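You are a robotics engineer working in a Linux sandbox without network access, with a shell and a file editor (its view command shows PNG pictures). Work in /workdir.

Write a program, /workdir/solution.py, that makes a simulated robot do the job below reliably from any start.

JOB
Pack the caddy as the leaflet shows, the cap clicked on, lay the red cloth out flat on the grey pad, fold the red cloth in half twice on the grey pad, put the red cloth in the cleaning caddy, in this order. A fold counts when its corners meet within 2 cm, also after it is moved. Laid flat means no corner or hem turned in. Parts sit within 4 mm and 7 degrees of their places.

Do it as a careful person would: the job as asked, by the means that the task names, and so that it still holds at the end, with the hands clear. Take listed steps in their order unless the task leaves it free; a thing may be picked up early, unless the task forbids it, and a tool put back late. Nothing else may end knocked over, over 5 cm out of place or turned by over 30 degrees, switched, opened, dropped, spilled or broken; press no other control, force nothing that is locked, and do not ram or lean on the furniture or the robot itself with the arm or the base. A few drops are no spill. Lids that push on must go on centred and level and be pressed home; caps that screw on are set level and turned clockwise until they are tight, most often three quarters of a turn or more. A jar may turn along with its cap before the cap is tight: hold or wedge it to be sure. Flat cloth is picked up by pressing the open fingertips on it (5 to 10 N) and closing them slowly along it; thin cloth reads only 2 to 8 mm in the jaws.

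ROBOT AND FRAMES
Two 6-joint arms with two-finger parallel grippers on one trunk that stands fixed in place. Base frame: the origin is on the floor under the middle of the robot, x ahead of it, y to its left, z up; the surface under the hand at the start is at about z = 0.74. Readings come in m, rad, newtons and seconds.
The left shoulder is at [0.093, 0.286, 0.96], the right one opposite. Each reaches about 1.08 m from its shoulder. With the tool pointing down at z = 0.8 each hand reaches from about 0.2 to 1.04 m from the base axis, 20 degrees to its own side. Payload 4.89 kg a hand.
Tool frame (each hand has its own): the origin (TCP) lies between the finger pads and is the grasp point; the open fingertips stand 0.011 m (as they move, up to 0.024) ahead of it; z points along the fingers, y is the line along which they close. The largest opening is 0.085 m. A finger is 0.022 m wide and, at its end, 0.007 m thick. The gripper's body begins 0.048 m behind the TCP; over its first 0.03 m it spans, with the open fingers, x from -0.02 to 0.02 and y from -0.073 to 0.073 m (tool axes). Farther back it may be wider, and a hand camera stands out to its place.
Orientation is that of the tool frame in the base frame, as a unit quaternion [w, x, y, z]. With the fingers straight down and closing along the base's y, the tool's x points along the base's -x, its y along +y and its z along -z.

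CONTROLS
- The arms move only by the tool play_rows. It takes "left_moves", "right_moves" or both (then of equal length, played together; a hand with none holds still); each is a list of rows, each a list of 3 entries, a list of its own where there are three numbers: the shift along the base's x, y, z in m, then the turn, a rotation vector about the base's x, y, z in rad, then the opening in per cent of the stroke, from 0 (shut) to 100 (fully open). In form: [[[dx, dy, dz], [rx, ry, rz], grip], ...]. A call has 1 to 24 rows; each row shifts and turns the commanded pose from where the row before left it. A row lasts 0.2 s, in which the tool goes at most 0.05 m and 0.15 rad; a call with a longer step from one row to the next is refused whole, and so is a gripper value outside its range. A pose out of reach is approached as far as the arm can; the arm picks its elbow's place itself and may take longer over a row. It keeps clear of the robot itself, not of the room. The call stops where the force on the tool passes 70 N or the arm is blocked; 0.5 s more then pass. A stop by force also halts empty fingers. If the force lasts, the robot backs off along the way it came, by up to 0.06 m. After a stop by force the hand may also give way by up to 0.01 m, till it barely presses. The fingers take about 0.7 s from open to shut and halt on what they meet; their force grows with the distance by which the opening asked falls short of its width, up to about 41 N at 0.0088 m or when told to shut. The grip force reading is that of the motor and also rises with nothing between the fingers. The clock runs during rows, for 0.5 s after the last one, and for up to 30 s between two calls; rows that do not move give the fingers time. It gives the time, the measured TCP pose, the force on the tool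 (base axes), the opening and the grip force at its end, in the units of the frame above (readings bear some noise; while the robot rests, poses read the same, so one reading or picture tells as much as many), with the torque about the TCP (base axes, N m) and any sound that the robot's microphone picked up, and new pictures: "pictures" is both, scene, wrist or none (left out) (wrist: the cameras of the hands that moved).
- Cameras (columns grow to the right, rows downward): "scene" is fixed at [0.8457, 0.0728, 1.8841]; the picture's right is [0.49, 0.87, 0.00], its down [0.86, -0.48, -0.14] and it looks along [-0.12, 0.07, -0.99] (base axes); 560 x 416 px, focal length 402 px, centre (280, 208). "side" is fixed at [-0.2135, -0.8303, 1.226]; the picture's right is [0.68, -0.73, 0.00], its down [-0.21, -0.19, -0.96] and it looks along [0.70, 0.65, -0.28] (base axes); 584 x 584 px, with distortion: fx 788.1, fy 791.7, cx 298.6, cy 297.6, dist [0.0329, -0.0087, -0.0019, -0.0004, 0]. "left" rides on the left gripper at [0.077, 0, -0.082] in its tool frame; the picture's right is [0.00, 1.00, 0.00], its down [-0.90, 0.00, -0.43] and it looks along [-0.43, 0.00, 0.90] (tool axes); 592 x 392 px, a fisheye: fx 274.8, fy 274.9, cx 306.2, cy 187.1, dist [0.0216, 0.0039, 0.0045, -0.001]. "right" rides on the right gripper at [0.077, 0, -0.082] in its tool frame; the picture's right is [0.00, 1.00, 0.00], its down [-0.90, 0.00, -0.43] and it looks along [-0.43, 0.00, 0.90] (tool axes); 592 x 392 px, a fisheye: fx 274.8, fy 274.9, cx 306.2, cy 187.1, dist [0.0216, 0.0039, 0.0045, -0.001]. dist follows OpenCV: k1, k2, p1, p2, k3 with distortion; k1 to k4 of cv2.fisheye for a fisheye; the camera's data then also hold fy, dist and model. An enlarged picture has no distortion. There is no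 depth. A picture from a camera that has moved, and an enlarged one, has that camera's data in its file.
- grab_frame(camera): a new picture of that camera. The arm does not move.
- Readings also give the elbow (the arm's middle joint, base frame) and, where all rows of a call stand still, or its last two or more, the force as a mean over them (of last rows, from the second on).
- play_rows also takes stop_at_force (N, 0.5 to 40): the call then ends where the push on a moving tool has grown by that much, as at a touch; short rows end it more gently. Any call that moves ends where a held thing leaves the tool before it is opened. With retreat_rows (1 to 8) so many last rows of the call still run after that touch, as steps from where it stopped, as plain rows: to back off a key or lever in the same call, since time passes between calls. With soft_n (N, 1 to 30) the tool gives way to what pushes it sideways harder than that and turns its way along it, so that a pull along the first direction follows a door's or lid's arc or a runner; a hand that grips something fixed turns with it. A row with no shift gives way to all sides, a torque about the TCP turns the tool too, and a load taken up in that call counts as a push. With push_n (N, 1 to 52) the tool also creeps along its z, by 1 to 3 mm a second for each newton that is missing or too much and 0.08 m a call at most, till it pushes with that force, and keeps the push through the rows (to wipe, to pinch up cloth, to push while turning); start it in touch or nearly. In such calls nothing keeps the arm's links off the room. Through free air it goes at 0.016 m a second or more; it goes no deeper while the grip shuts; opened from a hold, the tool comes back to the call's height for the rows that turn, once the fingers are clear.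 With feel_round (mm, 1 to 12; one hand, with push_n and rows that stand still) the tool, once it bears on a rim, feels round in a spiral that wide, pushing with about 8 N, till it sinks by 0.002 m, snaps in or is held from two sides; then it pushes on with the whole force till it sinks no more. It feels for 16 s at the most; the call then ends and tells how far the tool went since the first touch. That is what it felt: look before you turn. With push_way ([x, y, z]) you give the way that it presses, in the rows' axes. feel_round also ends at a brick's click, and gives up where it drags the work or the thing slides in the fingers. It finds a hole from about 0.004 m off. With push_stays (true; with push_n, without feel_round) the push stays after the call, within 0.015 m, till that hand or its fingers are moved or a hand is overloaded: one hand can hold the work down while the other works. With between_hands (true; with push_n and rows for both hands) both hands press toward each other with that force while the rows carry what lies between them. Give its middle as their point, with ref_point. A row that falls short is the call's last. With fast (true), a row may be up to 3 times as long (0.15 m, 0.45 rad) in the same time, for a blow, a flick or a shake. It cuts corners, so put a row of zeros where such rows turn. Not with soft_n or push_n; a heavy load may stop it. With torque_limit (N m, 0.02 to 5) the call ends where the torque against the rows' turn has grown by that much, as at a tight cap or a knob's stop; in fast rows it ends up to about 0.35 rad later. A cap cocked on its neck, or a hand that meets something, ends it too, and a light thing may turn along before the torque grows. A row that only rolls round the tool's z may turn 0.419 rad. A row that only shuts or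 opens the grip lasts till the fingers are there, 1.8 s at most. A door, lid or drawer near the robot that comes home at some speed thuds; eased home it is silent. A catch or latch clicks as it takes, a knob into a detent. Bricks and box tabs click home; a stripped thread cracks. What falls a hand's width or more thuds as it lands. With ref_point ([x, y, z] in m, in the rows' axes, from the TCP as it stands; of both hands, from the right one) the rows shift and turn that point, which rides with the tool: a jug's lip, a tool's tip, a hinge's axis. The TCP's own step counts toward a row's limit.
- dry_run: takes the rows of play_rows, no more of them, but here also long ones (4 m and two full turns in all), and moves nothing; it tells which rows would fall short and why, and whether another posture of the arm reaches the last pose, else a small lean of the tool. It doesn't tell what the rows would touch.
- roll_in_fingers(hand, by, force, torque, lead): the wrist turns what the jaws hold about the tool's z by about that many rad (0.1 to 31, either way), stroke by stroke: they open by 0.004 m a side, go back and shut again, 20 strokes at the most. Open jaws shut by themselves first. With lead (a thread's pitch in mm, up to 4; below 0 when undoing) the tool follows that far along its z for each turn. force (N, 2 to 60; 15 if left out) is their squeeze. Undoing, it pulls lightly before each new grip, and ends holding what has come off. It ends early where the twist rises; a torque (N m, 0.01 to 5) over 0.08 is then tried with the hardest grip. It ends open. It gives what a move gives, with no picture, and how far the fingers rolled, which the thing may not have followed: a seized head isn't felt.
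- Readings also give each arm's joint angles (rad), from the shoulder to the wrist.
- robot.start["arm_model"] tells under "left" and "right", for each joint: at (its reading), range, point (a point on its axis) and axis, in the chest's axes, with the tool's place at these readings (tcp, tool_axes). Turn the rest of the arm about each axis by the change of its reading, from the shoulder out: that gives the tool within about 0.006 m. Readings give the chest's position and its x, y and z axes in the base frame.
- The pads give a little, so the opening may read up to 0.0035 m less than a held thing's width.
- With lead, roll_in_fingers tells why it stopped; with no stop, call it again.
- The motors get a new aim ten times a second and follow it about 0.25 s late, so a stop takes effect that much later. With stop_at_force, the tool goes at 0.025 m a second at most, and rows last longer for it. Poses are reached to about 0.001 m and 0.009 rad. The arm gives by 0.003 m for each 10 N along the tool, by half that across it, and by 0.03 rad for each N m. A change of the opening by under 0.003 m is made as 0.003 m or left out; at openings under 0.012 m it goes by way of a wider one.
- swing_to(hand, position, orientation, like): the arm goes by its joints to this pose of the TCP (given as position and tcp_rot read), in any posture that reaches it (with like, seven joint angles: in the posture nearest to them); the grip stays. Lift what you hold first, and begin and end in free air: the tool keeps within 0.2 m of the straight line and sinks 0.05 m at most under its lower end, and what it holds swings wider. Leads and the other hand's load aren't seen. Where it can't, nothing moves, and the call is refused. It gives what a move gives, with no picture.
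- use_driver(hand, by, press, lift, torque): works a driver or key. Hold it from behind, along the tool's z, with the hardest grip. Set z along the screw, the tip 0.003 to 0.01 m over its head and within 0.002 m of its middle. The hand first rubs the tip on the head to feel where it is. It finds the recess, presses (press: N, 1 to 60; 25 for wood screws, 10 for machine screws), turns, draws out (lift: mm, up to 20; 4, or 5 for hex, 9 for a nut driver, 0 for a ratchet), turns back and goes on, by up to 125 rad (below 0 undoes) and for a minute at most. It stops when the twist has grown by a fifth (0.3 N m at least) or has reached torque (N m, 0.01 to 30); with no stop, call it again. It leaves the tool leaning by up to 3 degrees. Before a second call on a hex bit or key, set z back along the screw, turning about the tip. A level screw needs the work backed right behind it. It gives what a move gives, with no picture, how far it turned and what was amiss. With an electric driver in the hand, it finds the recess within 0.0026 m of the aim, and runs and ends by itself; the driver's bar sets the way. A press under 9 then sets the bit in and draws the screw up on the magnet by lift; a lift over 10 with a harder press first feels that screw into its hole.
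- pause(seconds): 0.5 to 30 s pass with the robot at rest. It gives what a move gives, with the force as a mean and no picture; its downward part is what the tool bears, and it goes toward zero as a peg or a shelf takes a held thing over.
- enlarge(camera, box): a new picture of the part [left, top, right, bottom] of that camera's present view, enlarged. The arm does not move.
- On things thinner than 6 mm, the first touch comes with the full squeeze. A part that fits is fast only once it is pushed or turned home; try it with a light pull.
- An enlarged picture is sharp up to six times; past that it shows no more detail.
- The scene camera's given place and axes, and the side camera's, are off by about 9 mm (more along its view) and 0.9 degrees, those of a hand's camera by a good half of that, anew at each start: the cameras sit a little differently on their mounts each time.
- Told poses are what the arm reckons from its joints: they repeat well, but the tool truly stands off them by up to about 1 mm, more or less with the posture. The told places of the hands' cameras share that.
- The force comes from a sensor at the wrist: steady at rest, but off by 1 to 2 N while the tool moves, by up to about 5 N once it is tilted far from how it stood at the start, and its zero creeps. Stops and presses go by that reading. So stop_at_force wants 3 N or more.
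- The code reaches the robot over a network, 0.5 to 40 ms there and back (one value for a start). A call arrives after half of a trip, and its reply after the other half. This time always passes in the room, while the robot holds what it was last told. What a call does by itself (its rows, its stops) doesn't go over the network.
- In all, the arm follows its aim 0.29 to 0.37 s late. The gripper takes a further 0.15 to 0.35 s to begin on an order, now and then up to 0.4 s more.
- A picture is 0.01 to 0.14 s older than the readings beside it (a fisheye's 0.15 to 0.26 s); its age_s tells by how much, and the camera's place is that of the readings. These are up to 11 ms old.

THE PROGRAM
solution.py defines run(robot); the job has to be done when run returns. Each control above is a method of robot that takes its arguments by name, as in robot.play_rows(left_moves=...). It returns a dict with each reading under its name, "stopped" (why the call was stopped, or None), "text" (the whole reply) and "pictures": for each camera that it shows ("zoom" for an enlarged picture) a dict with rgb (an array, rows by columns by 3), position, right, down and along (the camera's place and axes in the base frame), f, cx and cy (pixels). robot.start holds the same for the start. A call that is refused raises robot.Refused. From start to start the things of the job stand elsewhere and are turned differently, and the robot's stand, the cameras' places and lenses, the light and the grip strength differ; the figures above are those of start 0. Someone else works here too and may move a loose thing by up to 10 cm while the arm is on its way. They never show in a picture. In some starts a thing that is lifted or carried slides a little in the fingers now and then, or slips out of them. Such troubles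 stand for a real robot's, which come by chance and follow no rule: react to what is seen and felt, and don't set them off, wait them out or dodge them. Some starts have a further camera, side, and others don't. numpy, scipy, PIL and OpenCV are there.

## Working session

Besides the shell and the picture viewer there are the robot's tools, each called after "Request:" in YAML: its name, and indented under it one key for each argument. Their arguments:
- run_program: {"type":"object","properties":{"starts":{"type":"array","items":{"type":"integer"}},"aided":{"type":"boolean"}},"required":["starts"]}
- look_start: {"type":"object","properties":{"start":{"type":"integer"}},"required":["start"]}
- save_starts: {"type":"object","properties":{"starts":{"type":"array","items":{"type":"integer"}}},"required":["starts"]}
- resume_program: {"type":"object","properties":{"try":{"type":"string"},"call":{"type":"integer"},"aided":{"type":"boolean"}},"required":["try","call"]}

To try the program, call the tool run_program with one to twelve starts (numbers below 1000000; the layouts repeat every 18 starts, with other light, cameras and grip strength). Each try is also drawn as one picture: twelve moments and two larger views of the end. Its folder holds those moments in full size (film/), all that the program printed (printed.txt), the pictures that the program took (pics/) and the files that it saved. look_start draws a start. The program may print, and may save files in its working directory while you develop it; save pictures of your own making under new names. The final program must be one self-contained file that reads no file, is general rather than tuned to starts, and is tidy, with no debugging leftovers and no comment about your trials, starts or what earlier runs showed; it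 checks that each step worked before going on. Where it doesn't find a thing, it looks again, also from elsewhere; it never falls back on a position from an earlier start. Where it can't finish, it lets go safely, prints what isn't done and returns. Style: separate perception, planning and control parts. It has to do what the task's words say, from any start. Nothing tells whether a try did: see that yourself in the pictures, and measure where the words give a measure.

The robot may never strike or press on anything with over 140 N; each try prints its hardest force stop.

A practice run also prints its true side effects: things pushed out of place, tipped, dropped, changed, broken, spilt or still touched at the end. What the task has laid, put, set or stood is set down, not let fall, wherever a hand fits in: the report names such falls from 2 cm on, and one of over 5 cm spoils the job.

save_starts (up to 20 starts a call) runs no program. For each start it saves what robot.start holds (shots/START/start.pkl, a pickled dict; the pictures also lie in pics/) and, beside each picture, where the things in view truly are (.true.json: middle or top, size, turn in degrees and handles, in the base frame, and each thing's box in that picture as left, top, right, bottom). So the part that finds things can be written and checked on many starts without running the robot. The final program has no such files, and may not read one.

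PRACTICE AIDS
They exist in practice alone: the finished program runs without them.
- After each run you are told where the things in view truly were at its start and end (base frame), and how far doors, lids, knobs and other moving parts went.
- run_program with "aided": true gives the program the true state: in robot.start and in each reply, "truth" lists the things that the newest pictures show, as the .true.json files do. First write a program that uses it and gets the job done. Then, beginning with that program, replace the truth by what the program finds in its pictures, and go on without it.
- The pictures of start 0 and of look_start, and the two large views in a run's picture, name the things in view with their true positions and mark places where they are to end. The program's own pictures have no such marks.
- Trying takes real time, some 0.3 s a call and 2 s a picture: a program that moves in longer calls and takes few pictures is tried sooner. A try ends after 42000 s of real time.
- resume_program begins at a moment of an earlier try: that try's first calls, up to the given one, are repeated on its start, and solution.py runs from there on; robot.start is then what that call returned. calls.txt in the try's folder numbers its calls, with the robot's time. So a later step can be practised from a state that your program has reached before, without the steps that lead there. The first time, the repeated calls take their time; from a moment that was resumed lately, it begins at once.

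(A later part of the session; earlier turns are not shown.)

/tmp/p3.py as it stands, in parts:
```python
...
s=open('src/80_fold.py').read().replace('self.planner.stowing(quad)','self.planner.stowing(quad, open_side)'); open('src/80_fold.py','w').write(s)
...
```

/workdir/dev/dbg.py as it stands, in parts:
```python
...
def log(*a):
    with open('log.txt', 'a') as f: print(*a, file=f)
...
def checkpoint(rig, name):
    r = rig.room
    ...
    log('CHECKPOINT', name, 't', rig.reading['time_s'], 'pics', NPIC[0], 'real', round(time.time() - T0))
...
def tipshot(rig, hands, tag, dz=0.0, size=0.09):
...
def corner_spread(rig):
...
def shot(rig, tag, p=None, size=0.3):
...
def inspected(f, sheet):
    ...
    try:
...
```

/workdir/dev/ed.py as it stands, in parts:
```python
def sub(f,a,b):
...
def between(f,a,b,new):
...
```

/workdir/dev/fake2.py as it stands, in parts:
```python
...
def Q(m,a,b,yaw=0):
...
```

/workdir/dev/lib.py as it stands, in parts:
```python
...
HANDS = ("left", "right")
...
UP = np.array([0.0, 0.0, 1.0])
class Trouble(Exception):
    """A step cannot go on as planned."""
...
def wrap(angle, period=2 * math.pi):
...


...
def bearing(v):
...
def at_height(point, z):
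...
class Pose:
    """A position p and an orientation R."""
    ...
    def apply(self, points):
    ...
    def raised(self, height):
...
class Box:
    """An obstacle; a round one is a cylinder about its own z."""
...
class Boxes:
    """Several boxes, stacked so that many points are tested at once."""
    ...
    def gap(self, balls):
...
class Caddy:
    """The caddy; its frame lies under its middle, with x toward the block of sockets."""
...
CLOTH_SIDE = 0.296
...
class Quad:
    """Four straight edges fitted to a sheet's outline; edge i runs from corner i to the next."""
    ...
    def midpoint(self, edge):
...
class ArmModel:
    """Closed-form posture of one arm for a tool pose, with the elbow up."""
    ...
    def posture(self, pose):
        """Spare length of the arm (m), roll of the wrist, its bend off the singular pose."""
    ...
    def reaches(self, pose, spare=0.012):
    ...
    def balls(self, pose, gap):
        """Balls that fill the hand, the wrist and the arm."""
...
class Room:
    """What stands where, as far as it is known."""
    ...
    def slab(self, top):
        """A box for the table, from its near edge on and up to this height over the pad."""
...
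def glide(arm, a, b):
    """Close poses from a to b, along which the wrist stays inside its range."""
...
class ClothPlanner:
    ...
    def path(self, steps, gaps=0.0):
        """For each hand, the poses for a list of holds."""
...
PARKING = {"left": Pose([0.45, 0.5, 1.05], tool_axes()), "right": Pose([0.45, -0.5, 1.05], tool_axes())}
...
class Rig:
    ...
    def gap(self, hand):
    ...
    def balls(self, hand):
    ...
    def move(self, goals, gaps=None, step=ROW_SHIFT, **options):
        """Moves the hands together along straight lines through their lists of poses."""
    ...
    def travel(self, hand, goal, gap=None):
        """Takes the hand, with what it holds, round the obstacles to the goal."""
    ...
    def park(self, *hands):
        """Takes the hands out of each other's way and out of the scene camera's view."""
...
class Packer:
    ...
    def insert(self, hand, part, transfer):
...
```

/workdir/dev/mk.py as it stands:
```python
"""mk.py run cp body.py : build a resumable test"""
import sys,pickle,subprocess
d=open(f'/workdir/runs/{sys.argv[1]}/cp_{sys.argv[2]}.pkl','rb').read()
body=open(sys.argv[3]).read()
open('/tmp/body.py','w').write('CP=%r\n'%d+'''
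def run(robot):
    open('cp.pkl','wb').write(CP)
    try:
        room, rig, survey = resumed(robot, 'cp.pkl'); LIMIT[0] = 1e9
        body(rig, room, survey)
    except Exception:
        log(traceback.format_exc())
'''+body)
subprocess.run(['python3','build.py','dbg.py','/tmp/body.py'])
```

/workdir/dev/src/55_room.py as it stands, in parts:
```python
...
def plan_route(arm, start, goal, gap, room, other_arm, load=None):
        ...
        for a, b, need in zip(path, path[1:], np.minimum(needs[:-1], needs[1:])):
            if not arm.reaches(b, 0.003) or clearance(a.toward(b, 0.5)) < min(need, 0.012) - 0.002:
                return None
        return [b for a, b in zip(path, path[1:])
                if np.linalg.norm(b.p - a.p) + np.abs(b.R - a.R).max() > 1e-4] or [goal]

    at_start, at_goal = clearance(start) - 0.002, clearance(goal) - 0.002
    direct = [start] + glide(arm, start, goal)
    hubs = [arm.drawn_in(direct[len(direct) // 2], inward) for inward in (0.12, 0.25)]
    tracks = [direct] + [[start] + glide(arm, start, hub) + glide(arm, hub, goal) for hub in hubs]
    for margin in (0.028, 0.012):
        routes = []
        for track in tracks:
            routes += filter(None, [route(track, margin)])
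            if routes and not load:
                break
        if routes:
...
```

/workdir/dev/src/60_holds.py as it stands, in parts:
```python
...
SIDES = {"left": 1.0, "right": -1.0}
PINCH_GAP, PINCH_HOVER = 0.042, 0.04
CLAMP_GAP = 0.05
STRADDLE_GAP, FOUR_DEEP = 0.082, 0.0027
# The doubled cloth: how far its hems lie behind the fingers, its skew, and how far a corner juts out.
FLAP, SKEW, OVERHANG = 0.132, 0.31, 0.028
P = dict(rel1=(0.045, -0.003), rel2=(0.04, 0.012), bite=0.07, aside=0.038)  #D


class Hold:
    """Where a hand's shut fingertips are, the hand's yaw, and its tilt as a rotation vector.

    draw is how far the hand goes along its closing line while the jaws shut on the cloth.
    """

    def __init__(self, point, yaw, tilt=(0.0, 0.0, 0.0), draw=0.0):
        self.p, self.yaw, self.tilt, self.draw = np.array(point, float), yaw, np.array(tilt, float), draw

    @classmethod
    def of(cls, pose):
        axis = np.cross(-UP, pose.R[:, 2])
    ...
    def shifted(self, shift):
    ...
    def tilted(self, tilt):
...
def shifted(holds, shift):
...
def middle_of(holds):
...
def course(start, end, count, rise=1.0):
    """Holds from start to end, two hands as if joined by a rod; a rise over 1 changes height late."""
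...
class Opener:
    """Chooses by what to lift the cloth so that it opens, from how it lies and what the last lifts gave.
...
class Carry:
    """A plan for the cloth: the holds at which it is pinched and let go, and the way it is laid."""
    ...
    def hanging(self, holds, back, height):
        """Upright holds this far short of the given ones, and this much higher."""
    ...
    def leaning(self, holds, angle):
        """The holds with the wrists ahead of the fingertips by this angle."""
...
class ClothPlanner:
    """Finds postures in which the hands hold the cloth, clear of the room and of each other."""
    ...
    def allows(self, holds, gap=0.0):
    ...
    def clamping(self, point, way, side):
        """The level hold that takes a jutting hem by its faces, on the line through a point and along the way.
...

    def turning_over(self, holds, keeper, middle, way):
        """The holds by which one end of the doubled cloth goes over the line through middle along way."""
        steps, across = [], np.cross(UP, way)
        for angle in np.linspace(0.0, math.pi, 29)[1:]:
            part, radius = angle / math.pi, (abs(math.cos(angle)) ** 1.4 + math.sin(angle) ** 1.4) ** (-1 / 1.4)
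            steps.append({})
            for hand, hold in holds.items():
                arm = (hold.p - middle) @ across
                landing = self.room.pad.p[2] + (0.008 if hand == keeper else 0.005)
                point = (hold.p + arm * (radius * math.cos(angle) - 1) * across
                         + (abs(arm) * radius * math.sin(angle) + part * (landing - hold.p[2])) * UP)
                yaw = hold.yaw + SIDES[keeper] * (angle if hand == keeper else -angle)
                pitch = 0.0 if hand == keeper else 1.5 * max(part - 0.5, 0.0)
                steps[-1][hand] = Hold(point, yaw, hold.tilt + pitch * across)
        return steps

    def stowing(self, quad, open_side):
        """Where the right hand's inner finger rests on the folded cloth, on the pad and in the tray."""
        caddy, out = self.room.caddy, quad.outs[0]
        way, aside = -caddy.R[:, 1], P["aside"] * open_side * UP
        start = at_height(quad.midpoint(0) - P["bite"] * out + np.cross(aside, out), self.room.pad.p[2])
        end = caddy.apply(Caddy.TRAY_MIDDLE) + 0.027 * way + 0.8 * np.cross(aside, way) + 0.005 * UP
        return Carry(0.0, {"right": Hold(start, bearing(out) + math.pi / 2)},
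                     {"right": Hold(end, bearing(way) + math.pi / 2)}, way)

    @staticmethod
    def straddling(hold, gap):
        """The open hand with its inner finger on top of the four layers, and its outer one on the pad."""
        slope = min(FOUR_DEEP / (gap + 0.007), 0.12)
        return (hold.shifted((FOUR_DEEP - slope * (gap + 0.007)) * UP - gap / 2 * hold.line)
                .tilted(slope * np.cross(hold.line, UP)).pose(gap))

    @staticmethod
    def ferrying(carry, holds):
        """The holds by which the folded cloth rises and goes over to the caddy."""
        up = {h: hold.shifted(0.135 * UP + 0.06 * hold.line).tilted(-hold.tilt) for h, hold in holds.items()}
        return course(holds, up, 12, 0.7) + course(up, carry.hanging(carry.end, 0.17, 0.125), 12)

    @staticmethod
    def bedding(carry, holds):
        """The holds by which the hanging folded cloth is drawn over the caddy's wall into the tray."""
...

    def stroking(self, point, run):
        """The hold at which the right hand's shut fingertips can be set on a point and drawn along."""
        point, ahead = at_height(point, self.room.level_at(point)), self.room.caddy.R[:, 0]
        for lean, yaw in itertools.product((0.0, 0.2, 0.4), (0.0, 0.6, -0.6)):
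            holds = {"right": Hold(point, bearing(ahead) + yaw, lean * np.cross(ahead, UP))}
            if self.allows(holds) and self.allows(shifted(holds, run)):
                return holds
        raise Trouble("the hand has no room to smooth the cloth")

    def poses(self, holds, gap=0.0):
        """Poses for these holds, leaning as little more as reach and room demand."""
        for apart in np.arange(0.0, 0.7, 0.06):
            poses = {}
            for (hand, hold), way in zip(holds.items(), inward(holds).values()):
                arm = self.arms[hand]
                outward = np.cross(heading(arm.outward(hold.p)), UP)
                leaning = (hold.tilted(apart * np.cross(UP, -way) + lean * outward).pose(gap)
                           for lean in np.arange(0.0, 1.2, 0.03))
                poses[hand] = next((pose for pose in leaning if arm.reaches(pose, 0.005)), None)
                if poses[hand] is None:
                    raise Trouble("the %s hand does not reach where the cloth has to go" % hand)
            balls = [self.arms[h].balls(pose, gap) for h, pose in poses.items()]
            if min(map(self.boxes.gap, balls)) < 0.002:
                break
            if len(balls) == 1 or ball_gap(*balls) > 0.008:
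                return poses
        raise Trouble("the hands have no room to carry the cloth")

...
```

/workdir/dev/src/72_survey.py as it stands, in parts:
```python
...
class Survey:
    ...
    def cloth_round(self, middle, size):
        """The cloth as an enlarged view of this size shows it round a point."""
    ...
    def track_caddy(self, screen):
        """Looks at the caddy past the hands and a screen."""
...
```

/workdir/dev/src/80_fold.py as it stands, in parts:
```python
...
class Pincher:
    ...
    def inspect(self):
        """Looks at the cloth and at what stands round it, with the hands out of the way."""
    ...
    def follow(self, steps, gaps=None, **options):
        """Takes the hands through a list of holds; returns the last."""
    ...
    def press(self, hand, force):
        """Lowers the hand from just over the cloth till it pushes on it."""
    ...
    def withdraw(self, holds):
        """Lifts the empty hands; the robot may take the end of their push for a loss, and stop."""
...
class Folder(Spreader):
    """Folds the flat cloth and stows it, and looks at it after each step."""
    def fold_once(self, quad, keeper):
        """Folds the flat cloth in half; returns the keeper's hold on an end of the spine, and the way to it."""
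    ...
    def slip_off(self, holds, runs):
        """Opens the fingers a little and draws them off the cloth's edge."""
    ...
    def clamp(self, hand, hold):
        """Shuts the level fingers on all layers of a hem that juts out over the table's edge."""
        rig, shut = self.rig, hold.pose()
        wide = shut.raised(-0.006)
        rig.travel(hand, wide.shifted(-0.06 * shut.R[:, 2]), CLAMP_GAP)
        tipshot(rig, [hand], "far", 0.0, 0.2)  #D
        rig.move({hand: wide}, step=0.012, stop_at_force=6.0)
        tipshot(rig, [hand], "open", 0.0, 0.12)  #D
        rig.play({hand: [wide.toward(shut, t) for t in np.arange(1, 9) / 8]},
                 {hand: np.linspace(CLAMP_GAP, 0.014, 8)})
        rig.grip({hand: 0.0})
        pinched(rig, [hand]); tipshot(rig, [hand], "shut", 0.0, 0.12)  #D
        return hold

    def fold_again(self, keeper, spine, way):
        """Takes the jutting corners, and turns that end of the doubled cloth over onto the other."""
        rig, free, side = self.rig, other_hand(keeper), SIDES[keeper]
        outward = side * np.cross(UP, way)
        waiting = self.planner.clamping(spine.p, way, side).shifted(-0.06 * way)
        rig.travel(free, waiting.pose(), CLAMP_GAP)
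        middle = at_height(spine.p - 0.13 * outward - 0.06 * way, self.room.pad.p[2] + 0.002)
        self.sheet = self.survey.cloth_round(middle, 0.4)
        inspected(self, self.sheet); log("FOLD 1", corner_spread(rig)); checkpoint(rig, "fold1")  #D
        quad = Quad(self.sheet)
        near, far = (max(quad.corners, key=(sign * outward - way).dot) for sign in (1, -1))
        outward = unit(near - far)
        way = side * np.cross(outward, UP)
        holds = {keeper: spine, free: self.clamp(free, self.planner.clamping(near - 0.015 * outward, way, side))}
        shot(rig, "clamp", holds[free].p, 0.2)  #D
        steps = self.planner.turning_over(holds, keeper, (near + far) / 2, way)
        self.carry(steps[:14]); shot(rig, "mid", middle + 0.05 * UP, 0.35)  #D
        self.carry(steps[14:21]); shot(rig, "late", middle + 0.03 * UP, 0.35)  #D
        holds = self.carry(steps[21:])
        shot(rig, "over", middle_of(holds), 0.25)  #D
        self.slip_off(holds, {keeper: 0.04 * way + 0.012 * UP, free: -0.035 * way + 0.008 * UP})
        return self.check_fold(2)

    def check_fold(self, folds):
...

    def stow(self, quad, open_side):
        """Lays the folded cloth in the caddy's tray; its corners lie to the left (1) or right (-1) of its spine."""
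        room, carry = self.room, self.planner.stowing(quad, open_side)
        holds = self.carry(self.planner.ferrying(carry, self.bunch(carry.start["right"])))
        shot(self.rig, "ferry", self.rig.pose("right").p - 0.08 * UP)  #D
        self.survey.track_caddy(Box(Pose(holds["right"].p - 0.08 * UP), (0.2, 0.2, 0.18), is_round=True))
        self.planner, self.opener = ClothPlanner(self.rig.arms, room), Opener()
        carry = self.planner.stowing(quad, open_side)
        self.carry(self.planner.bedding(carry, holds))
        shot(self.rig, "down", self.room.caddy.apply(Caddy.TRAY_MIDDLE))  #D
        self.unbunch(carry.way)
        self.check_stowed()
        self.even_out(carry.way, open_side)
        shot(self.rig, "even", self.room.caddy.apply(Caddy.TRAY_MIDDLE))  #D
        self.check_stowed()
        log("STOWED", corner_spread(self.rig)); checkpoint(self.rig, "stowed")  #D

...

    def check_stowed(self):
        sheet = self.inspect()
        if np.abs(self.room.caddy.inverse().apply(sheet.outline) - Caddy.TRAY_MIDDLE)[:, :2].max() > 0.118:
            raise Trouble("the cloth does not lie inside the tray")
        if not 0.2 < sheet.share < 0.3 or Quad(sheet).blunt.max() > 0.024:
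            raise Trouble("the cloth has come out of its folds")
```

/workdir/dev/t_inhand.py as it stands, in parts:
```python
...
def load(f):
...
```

View /workdir/v/a.png

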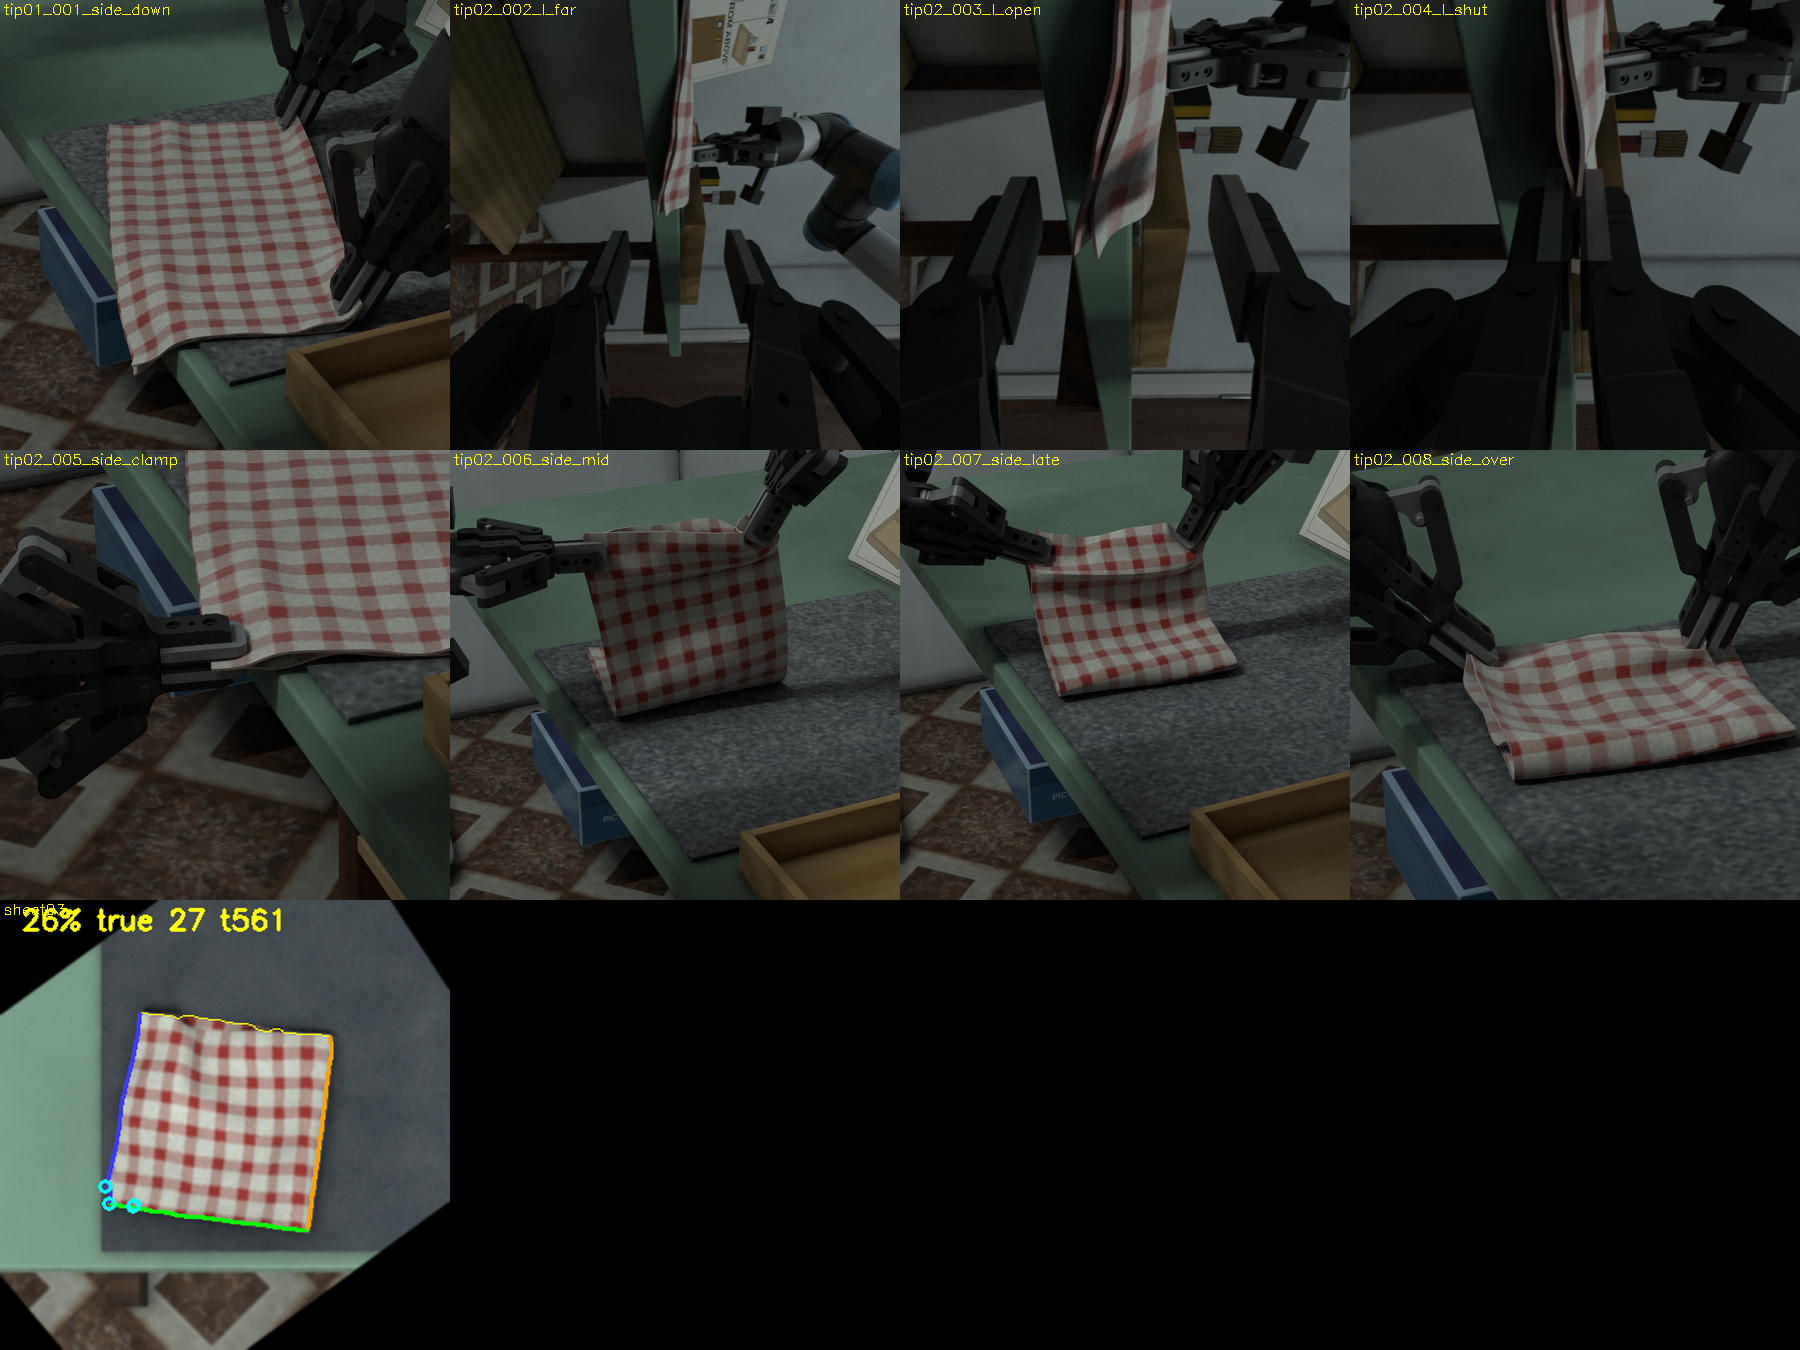

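```bash
cd /workdir/dev; python3 - <<'E'
from ed import *
between('60_holds.py','    def turning_over(','    def stroking(','''    def turning_over(self, holds, keeper, middle, way):
        """The holds by which one end of the doubled cloth goes over the line through middle along way.

        It rises slack, so as not to drag the other end, and comes down less so.
        """
        steps, across = [], np.cross(UP, way)
        for part in np.arange(1, 29) / 28:
            side = math.cos(math.pi * part) * 0.4 + (1 - 2 * part) * 0.6
            height = 0.88 * (1 - side ** 1.1 if side > 0 else (1 - (-side) ** 1.4) ** 0.75)
            steps.append({})
            for hand, hold in holds.items():
                arm = (hold.p - middle) @ across
                landing = self.room.pad.p[2] + P["land"] - hold.p[2]
                point = hold.p + arm * (side - 1) * across + (abs(arm) * height + part * landing) * UP
                yaw = hold.yaw + SIDES[keeper] * math.pi * (part if hand == keeper else -part)
                pitch = 0.0 if hand == keeper else P["pitch"] * max(2 * part - 1, 0.0)
                steps[-1][hand] = Hold(point, yaw, hold.tilt + pitch * across)
        return steps

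    def shoving(self, quad):
        """A hand, and the holds by which its open fingers shove the folded cloth a little over the table's edge."""
        pad, out = self.room.pad, quad.outs[0]
        back = at_height(quad.midpoint(0) + 0.009 * out, pad.p[2])
        depth = (quad.midpoint(0) - quad.midpoint(2)) @ out
        goal = back + (depth + 0.009 - P["jut"] - self.inside(back)) * pad.R[:, 0]
        for hand, lean in itertools.product(HANDS, (0.0, 0.15, 0.3)):
            start, end = ({hand: Hold(point, bearing(way), lean * np.cross(way, UP))}
                          for point, way in ((back + 0.012 * out, out), (goal, pad.R[:, 0])))
            if self.arms[hand].reaches(start[hand].pose(SHOVE_GAP)) and self.allows(start, SHOVE_GAP):
                return hand, [start] + course(start, end, 14)
        raise Trouble("the hands have no room to shove the folded cloth")

    def stowing(self, hold, aside):
        """The Carry that lays the folded cloth, clamped this far left of its near hem's middle, in the tray."""
        caddy = self.room.caddy
        way = -caddy.R[:, 1]
        end = caddy.apply(Caddy.TRAY_MIDDLE) + 0.052 * way + 0.8 * aside * np.cross(way, UP) + 0.006 * UP
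        swing = wrap(bearing(-way) - bearing(hold.pose().R[:, 2]))
        return Carry(0.0, {"right": hold}, {"right": Hold(end, hold.yaw + swing, 0.55 * np.cross(UP, way))}, way)

    @staticmethod
    def ferrying(carry):
        """The holds by which the folded cloth is peeled off the pad and goes over to the caddy."""
        up = {h: hold.shifted(0.145 * UP + 0.09 * hold.pose().R[:, 2]).tilted(-0.9 * hold.tilt)
              for h, hold in carry.start.items()}
        return course(carry.start, up, 14, 0.8) + course(up, carry.hanging(carry.end, 0.2, 0.14), 14)

    @staticmethod
    def bedding(carry, holds):
        """The holds by which the hanging folded cloth is drawn over the caddy's wall into the tray."""
        low = carry.hanging(carry.end, 0.165, 0.1)
        inside = carry.leaning(carry.hanging(carry.end, 0.07, 0.045), 0.55)
        return course(holds, low, 4) + course(low, inside, 8) + course(inside, carry.end, 7)

''')
between('60_holds.py','    def stroking(','    def poses(','')
between('60_holds.py','P = dict(rel1','\n\n\nclass Hold','P = dict(land=0.01, pitch=0.7, jut=0.024, inset=0.052)  #D')
sub('60_holds.py','CLAMP_GAP = 0.05\nSTRADDLE_GAP, FOUR_DEEP = 0.082, 0.0027','CLAMP_GAP, SHOVE_GAP = 0.05, 0.07')
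sub('80_fold.py','''        self.slip_off(holds, {keeper: 0.04 * way + 0.012 * UP, free: -0.035 * way + 0.008 * UP})
        return self.check_fold(2)''','''        self.slip_off({keeper: holds[keeper]}, {keeper: 0.03 * way + 0.012 * UP})
        shot(rig, "off", middle_of(holds), 0.25)  #D
        self.slip_off({free: holds[free]}, {free: -0.028 * way + 0.012 * UP})
        return self.check_fold(2)''')
sub('80_fold.py','''        self.carry(steps[:14]); shot(rig, "mid", middle + 0.05 * UP, 0.35)  #D
        self.carry(steps[14:21]); shot(rig, "late", middle + 0.03 * UP, 0.35)  #D
        holds = self.carry(steps[21:])''','''        self.carry(steps[:14]); shot(rig, "mid", middle + 0.05 * UP, 0.35)  #D
        inspected(self, self.survey.cloth_round(middle, 0.4))  #D
        holds = self.carry(steps[14:])''')
sub('80_fold.py','''        tipshot(rig, [hand], "far", 0.0, 0.2)  #D
''','')
between('80_fold.py','    def stow(','    def check_stowed(','''    def shove(self, quad):
        """Pushes the folded cloth from behind till its hems jut out over the table's edge."""
        rig, (hand, steps) = self.rig, self.planner.shoving(quad)
        pose = steps[0][hand].pose(SHOVE_GAP)
        rig.travel(hand, pose.raised(PINCH_HOVER), SHOVE_GAP)
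        rig.move({hand: pose.raised(0.004)}, step=0.012, stop_at_force=5.0)
        self.press(hand, 3.0)
        depth = (rig.pose(hand).p[2] - pose.p[2] + 0.0005) * UP
        steps = [shifted(holds, depth) for holds in steps]
        self.follow(steps + steps[-1:], [SHOVE_GAP] * (len(steps) + 1))
        shot(rig, "shoved", middle_of(steps[-1]) - 0.06 * self.room.pad.R[:, 0], 0.25)  #D
        self.withdraw(self.follow([shifted(steps[-1], 0.008 * self.room.pad.R[:, 0] + 0.002 * UP)], [SHOVE_GAP]))

    def stow(self, quad, open_side):
        """Lays the folded cloth in the caddy's tray; its corners lie to the left (1) or right (-1)."""
        rig, room = self.rig, self.room
        self.shove(quad)
        quad, aside = Quad(self.inspect()), open_side * (CLOTH_SIDE / 4 - P["inset"])
        way = quad.outs[0]
        hold = self.clamp("right", self.planner.clamping(quad.middle + aside * np.cross(UP, way), way, 1))
        shot(rig, "clamp", hold.p, 0.25)  #D
        steps = self.planner.ferrying(self.planner.stowing(hold, aside))
        self.carry(steps[:14]); shot(rig, "up", rig.pose("right").p - 0.08 * UP)  #D
        holds = self.carry(steps[14:])
        shot(self.rig, "ferry", self.rig.pose("right").p - 0.08 * UP)  #D
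        self.survey.track_caddy(Box(Pose(holds["right"].p - 0.08 * UP), (0.2, 0.2, 0.18), is_round=True))
        self.planner, self.opener = ClothPlanner(self.rig.arms, room), Opener()
        carry = self.planner.stowing(hold, aside)
        holds = self.carry(self.planner.bedding(carry, holds))
        shot(self.rig, "down", self.room.caddy.apply(Caddy.TRAY_MIDDLE))  #D
        self.slip_off(holds, {"right": 0.018 * carry.way + 0.02 * UP})
        self.check_stowed()
        shot(self.rig, "stowed", self.room.caddy.apply(Caddy.TRAY_MIDDLE))  #D
        log("STOWED", corner_spread(self.rig)); checkpoint(self.rig, "stowed")  #D

''')
E
cat > b_y1.py <<'E'
def body(rig, room, survey):
    f = Folder(rig, room, survey)
    quad = Quad(f.inspect()); log('brink', room.brink, room.pad.p)
    keeper = HANDS[int(room.pad.p[1] < -0.02)]
    spine, way = f.fold_once(quad, keeper)
    try: quad = f.fold_again(keeper, spine, way)
    except Trouble as e: log('TROUBLE', e); quad = Quad(f.sheet)
    f.stow(quad, -SIDES[keeper])
E
cat > fake_stow.py <<'E'
q0=cur[0]; cur[0]=Q(s.at_height([r2.pad.p[0]-0.19+0.063,q0.middle[1]],0.746),.126,.148,0.02); f.check_stowed=lambda: rig.park()
f.stow(q0,-sd)
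E
python3 mk.py 031_start9 flat b_y1.py; time python3 fake2.py 0 1 2 5 11 17
```

```text
3189 lines
   end tilts {'left': [-0.25, 0.32, 0.0]} roll [-2.21]
   end tilts {'right': [0.27, -0.83, 0.0]} roll [1.51]
0 [0.78  0.015 0.744] left TROUBLE no free way for the hand [('<module>', ''), ('stow', 'hold = self.clamp("right", self.planner.clamping(quad.middle'), ('clamp', 'rig.travel(hand, wide.shifted(-0.06 * shut.R[:, 2]), CLAMP_G')]
   end tilts {'right': [0.15, 0.48, -0.0]} roll [2.07]
   end tilts {'left': [-0.27, -0.83, 0.0]} roll [-1.66]
1 [ 0.78  -0.135  0.744] right TROUBLE no free way for the hand [('<module>', ''), ('stow', 'hold = self.clamp("right", self.planner.clamping(quad.middle'), ('clamp', 'rig.travel(hand, wide.shifted(-0.06 * shut.R[:, 2]), CLAMP_G')]
   end tilts {'right': [0.23, 0.35, -0.0]} roll [2.18]
   end tilts {'left': [-0.27, -0.83, 0.0]} roll [-1.54]
2 [ 0.78  -0.035  0.744] right TROUBLE no free way for the hand [('<module>', ''), ('stow', 'hold = self.clamp("right", self.planner.clamping(quad.middle'), ('clamp', 'rig.travel(hand, wide.shifted(-0.06 * shut.R[:, 2]), CLAMP_G')]
   end tilts {'right': [0.26, 0.26, -0.0]} roll [2.13]
   end tilts {'left': [-0.27, -0.83, 0.0]} roll [-1.58]
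5 [ 0.83  -0.085  0.744] right TROUBLE no free way for the hand [('<module>', ''), ('stow', 'hold = self.clamp("right", self.planner.clamping(quad.middle'), ('clamp', 'rig.travel(hand, wide.shifted(-0.06 * shut.R[:, 2]), CLAMP_G')]
   end tilts {'left': [-0.21, 0.37, 0.0]} roll [-2.15]
   end tilts {'right': [0.27, -0.83, 0.0]} roll [1.58]
11 [0.78  0.065 0.744] left TROUBLE no free way for the hand [('<module>', ''), ('stow', 'hold = self.clamp("right", self.planner.clamping(quad.middle'), ('clamp', 'rig.travel(hand, wide.shifted(-0.06 * shut.R[:, 2]), CLAMP_G')]
   end tilts {'right': [0.3, 0.21, -0.0]} roll [2.18]
   end tilts {'left': [-0.27, -0.83, 0.0]} roll [-1.52]
17 [ 0.83  -0.035  0.744] right TROUBLE no free way for the hand [('<module>', ''), ('stow', 'hold = self.clamp("right", self.planner.clamping(quad.middle'), ('clamp', 'rig.travel(hand, wide.shifted(-0.06 * shut.R[:, 2]), CLAMP_G')]
real	0m8.429s
user	0m8.231s
sys	0m0.256s
```

```bash
cd /workdir/dev; cat > /tmp/t1.py <<'E'
import sys; sys.path.insert(0,'/workdir/dev')
import pickle,numpy as np,math
from lib import *
s=pickle.load(open('/workdir/shots/0/start.pkl','rb'))
a=ArmModel(s['arm_model']['right'],np.array(s['chest position']))
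room=Room(); room.pad=Pose([0.78,0.015,0.744]); room.outline=np.array([[-1,0,0.59]])
goal=Hold([0.527,-0.1,0.735],math.pi/2,math.pi/2*np.cross([1,0,0],UP)).pose()
B=Boxes([room.slab(0)])
for q in glide(a,PARKING['right'],goal): print(q.p.round(3),np.round(a.posture(q),2),round(B.gap(a.balls(q,0.05)),3))
E
python3 /tmp/t1.py
```

```text
[ 0.452 -0.483  1.036] [ 0.41 -0.59  1.  ] 0.301
[ 0.455 -0.465  1.023] [ 0.44 -0.63  1.  ] 0.287
[ 0.457 -0.448  1.009] [ 0.47 -0.68  1.  ] 0.274
[ 0.459 -0.43   0.996] [ 0.5  -0.72  0.99] 0.261
[ 0.462 -0.413  0.982] [ 0.52 -0.77  0.99] 0.248
[ 0.464 -0.396  0.969] [ 0.55 -0.81  0.99] 0.236
[ 0.466 -0.378  0.955] [ 0.58 -0.86  0.99] 0.224
[ 0.468 -0.361  0.941] [ 0.6  -0.9   0.99] 0.212
[ 0.471 -0.343  0.928] [ 0.62 -0.95  0.99] 0.199
[ 0.473 -0.326  0.914] [ 0.63 -0.99  0.99] 0.186
[ 0.475 -0.309  0.901] [ 0.64 -1.04  1.  ] 0.172
[ 0.478 -0.291  0.887] [ 0.65 -1.08  1.  ] 0.159
[ 0.48  -0.274  0.874] [ 0.64 -1.13  1.  ] 0.147
[ 0.482 -0.257  0.86 ] [ 0.63 -1.17  0.99] 0.135
[ 0.485 -0.239  0.847] [ 0.61 -1.21  0.99] 0.123
[ 0.487 -0.222  0.833] [ 0.58 -1.26  0.97] 0.112
[ 0.489 -0.204  0.819] [ 0.55 -1.3   0.95] 0.102
[ 0.491 -0.187  0.806] [ 0.52 -1.35  0.93] 0.093
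[ 0.494 -0.17   0.792] [ 0.49 -1.39  0.9 ] 0.086
[ 0.496 -0.152  0.779] [ 0.45 -1.44  0.87] 0.08
[ 0.498 -0.135  0.765] [ 0.42 -1.48  0.85] 0.075
[ 0.501 -0.117  0.752] [ 0.38 -1.53  0.82] 0.071
[ 0.503 -0.1    0.738] [ 0.34 -1.57  0.8 ] 0.067
```

```bash
cd /workdir/dev; python3 - <<'E'
from ed import *
sub('55_room.py','for inward in (0.12, 0.25)]','for inward in (0.12, 0.25, -0.16)]')
E
python3 mk.py 031_start9 flat b_y1.py; time python3 fake2.py 0 1 2 5 11 17 | grep -v tilts
```

```text
3189 lines
0 [0.78  0.015 0.744] left TROUBLE the right hand cannot reach along its path [('<module>', ''), ('stow', 'holds = self.carry(self.planner.bedding(carry, holds))'), ('carry', 'holds = self.follow(steps, **options)')]
1 [ 0.78  -0.135  0.744] right TROUBLE the right hand does not reach where the cloth has to go [('<module>', ''), ('stow', 'holds = self.carry(steps[14:])'), ('carry', 'holds = self.follow(steps, **options)')]
2 [ 0.78  -0.035  0.744] right TROUBLE the right hand does not reach where the cloth has to go [('<module>', ''), ('stow', 'holds = self.carry(self.planner.bedding(carry, holds))'), ('carry', 'holds = self.follow(steps, **options)')]
5 [ 0.83  -0.085  0.744] right TROUBLE the right hand does not reach where the cloth has to go [('<module>', ''), ('stow', 'holds = self.carry(steps[14:])'), ('carry', 'holds = self.follow(steps, **options)')]
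11 [0.78  0.065 0.744] left TROUBLE the right hand cannot reach along its path [('<module>', ''), ('stow', 'holds = self.carry(self.planner.bedding(carry, holds))'), ('carry', 'holds = self.follow(steps, **options)')]
17 [ 0.83  -0.035  0.744] right TROUBLE the right hand does not reach where the cloth has to go [('<module>', ''), ('stow', 'holds = self.carry(self.planner.bedding(carry, holds))'), ('carry', 'holds = self.follow(steps, **options)')]
real	0m8.620s
user	0m8.634s
sys	0m0.180s
```

```bash
cd /workdir/dev; python3 - <<'E'
from ed import *
sub('80_fold.py','aside * np.cross(UP, way), way, 1))','aside * np.cross(UP, way), way, -1))')
E
python3 mk.py 031_start9 flat b_y1.py; time python3 fake2.py 0 1 2 5 11 17 | grep -v tilts
```

```text
3189 lines
0 [0.78  0.015 0.744] left ok 107 s
1 [ 0.78  -0.135  0.744] right ok 111 s
2 [ 0.78  -0.035  0.744] right ok 110 s
5 [ 0.83  -0.085  0.744] right ok 110 s
11 [0.78  0.065 0.744] left ok 106 s
17 [ 0.83  -0.035  0.744] right ok 110 s
real	0m9.714s
user	0m9.740s
sys	0m0.155s
```

Request:
resume_program:
  try: "031_start9"
  call: 258
  aided: true

```text
start 9: the program ran to its end; ended at 630 s after 101 calls; force stops 0; side effects: none; picture: runs/045_start9/film.png
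truly, at the start (base frame, m): mister bottle middle [0.864, 0.343, 0.803], turned -60.0 degrees; felt eraser middle [0.842, 0.197, 0.782], turned 113.0 degrees; dusting brush middle [0.662, 0.276, 0.748], turned -7.0 degrees; mister cap middle [1.002, 0.327, 0.756], turned -127.0 degrees; red cloth middle [0.768, 0.305, 0.764], its own corners [[0.742, 0.409, 0.749], [0.796, 0.337, 0.746], [0.712, 0.2, 0.741], [0.725, 0.36, 0.756]], 24% lying open; grey pad top [0.78, -0.035, 0.744], turned -90.0 degrees; cleaning caddy top [0.739, -0.345, 0.746], turned -90.0 degrees; cleaning caddy middle [0.77, -0.345, 0.761], turned -90.0 degrees
truly, at the end (base frame, m): mister bottle middle [0.872, -0.279, 0.811], turned 175.0 degrees; felt eraser middle [0.87, -0.348, 0.79], turned 90.0 degrees; dusting brush middle [0.872, -0.418, 0.816], turned 90.0 degrees; mister cap middle [0.872, -0.279, 0.864], turned -122.0 degrees; red cloth middle [0.738, -0.346, 0.751], its own corners [[0.682, -0.417, 0.747], [0.67, -0.425, 0.752], [0.666, -0.423, 0.747], [0.679, -0.415, 0.749]], 27% lying open; grey pad top [0.78, -0.035, 0.744], turned -90.0 degrees; cleaning caddy top [0.734, -0.347, 0.746], turned -90.0 degrees
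```

```bash
cd /workdir/dev; d=$(ls -d /workdir/runs/* | tail -1); grep -vE "^    t" $d/log.txt | cut -c1-200; grep STOP $d/log.txt | cut -c1-250; python3 mont.py ../v/a.png 5 380 $d/tip*side*.png $d/tip*_r_*.png $d/sheet0[3-9].png
```

```text
overview caddy  heap (array([ 0.775 , -0.0325,  0.7697]), array([0.145 , 0.1475, 0.03  ]))
SHEET 1  area 1.007 true 0.99 [[922, 113, 753], [924, -179, 745], [630, -182, 750], [627, 111, 749]] hems ['300/288', '299/287', '296/273', '294/272'] t467 real 10
  QUAD [[925, -178], [925, 114], [627, 111], [627, -186]] len [292. 298. 298. 298.] blunt [2. 1. 1. 6.] dents [1. 1. 4. 4.] bulge 2
brink 0.192 [ 0.779  -0.0352  0.7437]
  PLAN cost 0.3 way [ 1.  -0.3  0. ]  l [0.776 0.095 0.746] yaw 1.57 lean 0.00 draw -0 -> [0.77 0.07 0.75] swing -0.31 lean 0.00 r [ 0.776 -0.165  0.746] yaw 1.57 lean 0.00 draw 0 -> [ 0.69  -0.179  0
  press left F 6.6 off 46 z 0.7459
  press right F 7.1 off -0 z 0.7460
  PINCHED ['l gap 2.9 gf 4', 'r gap 2.3 gf 21']
  SHOT down 0.5 [[647, 128, 745], [566, -157, 722], [565, -157, 730], [648, 126, 749]] 0.762 ['l gap 2.9 gf 4', 'r gap 2.3 gf 21']
SHEET 2  area 0.479 true 0.51 [[647, 128, 745], [566, -157, 723], [565, -156, 730], [648, 126, 749]] hems ['264/243', '193/166', '149/136', '110/73'] t525 real 401
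  QUAD [[696, -201], [788, 82], [641, 130], [564, -157]] len [298. 154. 297. 139.] blunt [ 4.  1.  6. 26.] dents [19.  6. 21. 21.] bulge 4
FOLD 1 pairs 01 297 12 7 23 295 30 5 02 296 13 296
CHECKPOINT fold1 t 524.8 pics 4 real 401
  PINCHED ['l gap 2.3 gf 21']
  SHOT clamp 0.51 [[647, 128, 745], [562, -157, 743], [563, -157, 744], [648, 126, 749]] 0.762 ['l gap 2.3 gf 21', 'r gap 2.3 gf 21']
  SHOT mid 0.28 [[643, 124, 745], [600, -14, 892], [601, -13, 889], [644, 122, 749]] 0.895 ['l gap 2.3 gf 20', 'r gap 2.3 gf 21']
SHEET 3  area 0.234 true 0.28 [[643, 124, 745], [600, -14, 892], [601, -13, 889], [644, 122, 749]] hems ['149/137', '124/82', '100/65', '149/27'] t541 real 546
  QUAD [[752, -39], [790, 94], [637, 125], [620, -27]] len [138. 157. 153. 132.] blunt [1. 3. 6. 1.] dents [ 4.  5. 21.  1.] bulge 8
  SHOT over 0.26 [[642, 121, 745], [643, 132, 766], [641, 127, 766], [643, 119, 748]] 0.768 ['l gap 2.3 gf 21', 'r gap 2.9 gf 21']
  SHOT off 0.26 [[641, 121, 745], [643, 132, 766], [641, 127, 766], [642, 119, 749]] 0.768 ['l gap 2.3 gf 21', 'r gap 21.6 gf 0']
overview caddy err [-0.7 -1.5 -0.5] yaw 0.6/-90.0 heap (array([0.6989, 0.0461, 0.7697]), array([0.0707, 0.0797, 0.03  ]))
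SHEET 4  area 0.256 true 0.27 [[641, 121, 745], [634, 131, 750], [637, 130, 745], [642, 120, 747]] hems ['148/124', '145/115', '143/109'] t565 real 666
  QUAD [[761, -36], [790, 109], [632, 132], [617, -12]] len [147. 159. 145. 146.] blunt [ 1. 12.  3.  1.] dents [11. 10.  3.  1.] bulge 2
FOLD 2 its sides measure [147, 159, 145, 146] mm pairs 01 13 12 6 23 11 30 2 02 10 13 14
CHECKPOINT fold2 t 565.1 pics 10 real 666
TROUBLE the fold is not neat: its sides measure [147, 159, 145, 146] mm
  press left F 4.6 off 15 z 0.7444
  SHOT shoved 0.26 [[583, 109, 729], [566, 118, 736], [571, 119, 732], [576, 107, 738]] 0.764 ['l gap 70.4 gf 1', 'r gap 21.6 gf 0']
overview caddy err [-0.7 -1.6 -0.5] yaw 0.6/-90.0 heap (array([0.6575, 0.04  , 0.7697]), array([0.0725, 0.06  , 0.03  ]))
SHEET 5  area 0.214 true 0.27 [[583, 109, 729], [566, 118, 737], [571, 119, 732], [576, 107, 738]] hems ['146/127', '120/88', '122/87'] t586 real 717
  QUAD [[711, -34], [718, 116], [589, 120], [590, -27]] len [150. 130. 147. 121.] blunt [ 2. 10.  2.  1.] dents [9. 8. 1. 1.] bulge 2
  PINCHED ['r gap 4.3 gf 21']
  SHOT clamp 0.27 [[575, 108, 739], [563, 118, 750], [567, 120, 744], [575, 107, 745]] 0.762 ['l gap 70.0 gf 0', 'r gap 4.3 gf 21']
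  SHOT up 0.08 [[668, 103, 897], [680, 112, 909], [673, 115, 905], [671, 103, 896]] 0.909 ['l gap 70.0 gf 0', 'r gap 4.3 gf 20']
  SHOT ferry 0.08 [[679, -209, 903], [666, -193, 913], [664, -209, 909], [677, -205, 900]] 0.913 ['l gap 70.0 gf 0', 'r gap 4.3 gf 21']
  tracked 0.93 err [-0.8 -1.1 -0. ] yaw 0.4/-90.0
  SHOT down 0.25 [[680, -410, 759], [668, -414, 774], [665, -415, 766], [679, -409, 759]] 0.774 ['l gap 70.0 gf 0', 'r gap 5.6 gf 21']
overview caddy err [-0.7 -1.6 -0.5] yaw 0.6/-90.0 heap (array([ 0.7336, -0.3441,  0.7697]), array([0.0762, 0.0782, 0.03  ]))
SHEET 6  area 0.269 true 0.27 [[682, -417, 747], [670, -425, 752], [666, -423, 747], [679, -415, 749]] hems ['153/138', '148/129', '143/116', '86/28'] t628 real 957
  QUAD [[817, -415], [806, -265], [652, -270], [667, -428]] len [150. 154. 159. 150.] blunt [ 2.  3. 12.  4.] dents [ 1. 10.  9.  3.] bulge 1
  SHOT stowed 0.27 [[682, -417, 747], [670, -425, 752], [666, -423, 747], [679, -415, 749]] 0.768 ['l gap 70.0 gf 0', 'r gap 22.3 gf 0']
STOWED pairs 01 15 12 7 23 15 30 4 02 17 13 14
CHECKPOINT stowed t 630.4 pics 19 real 960
```

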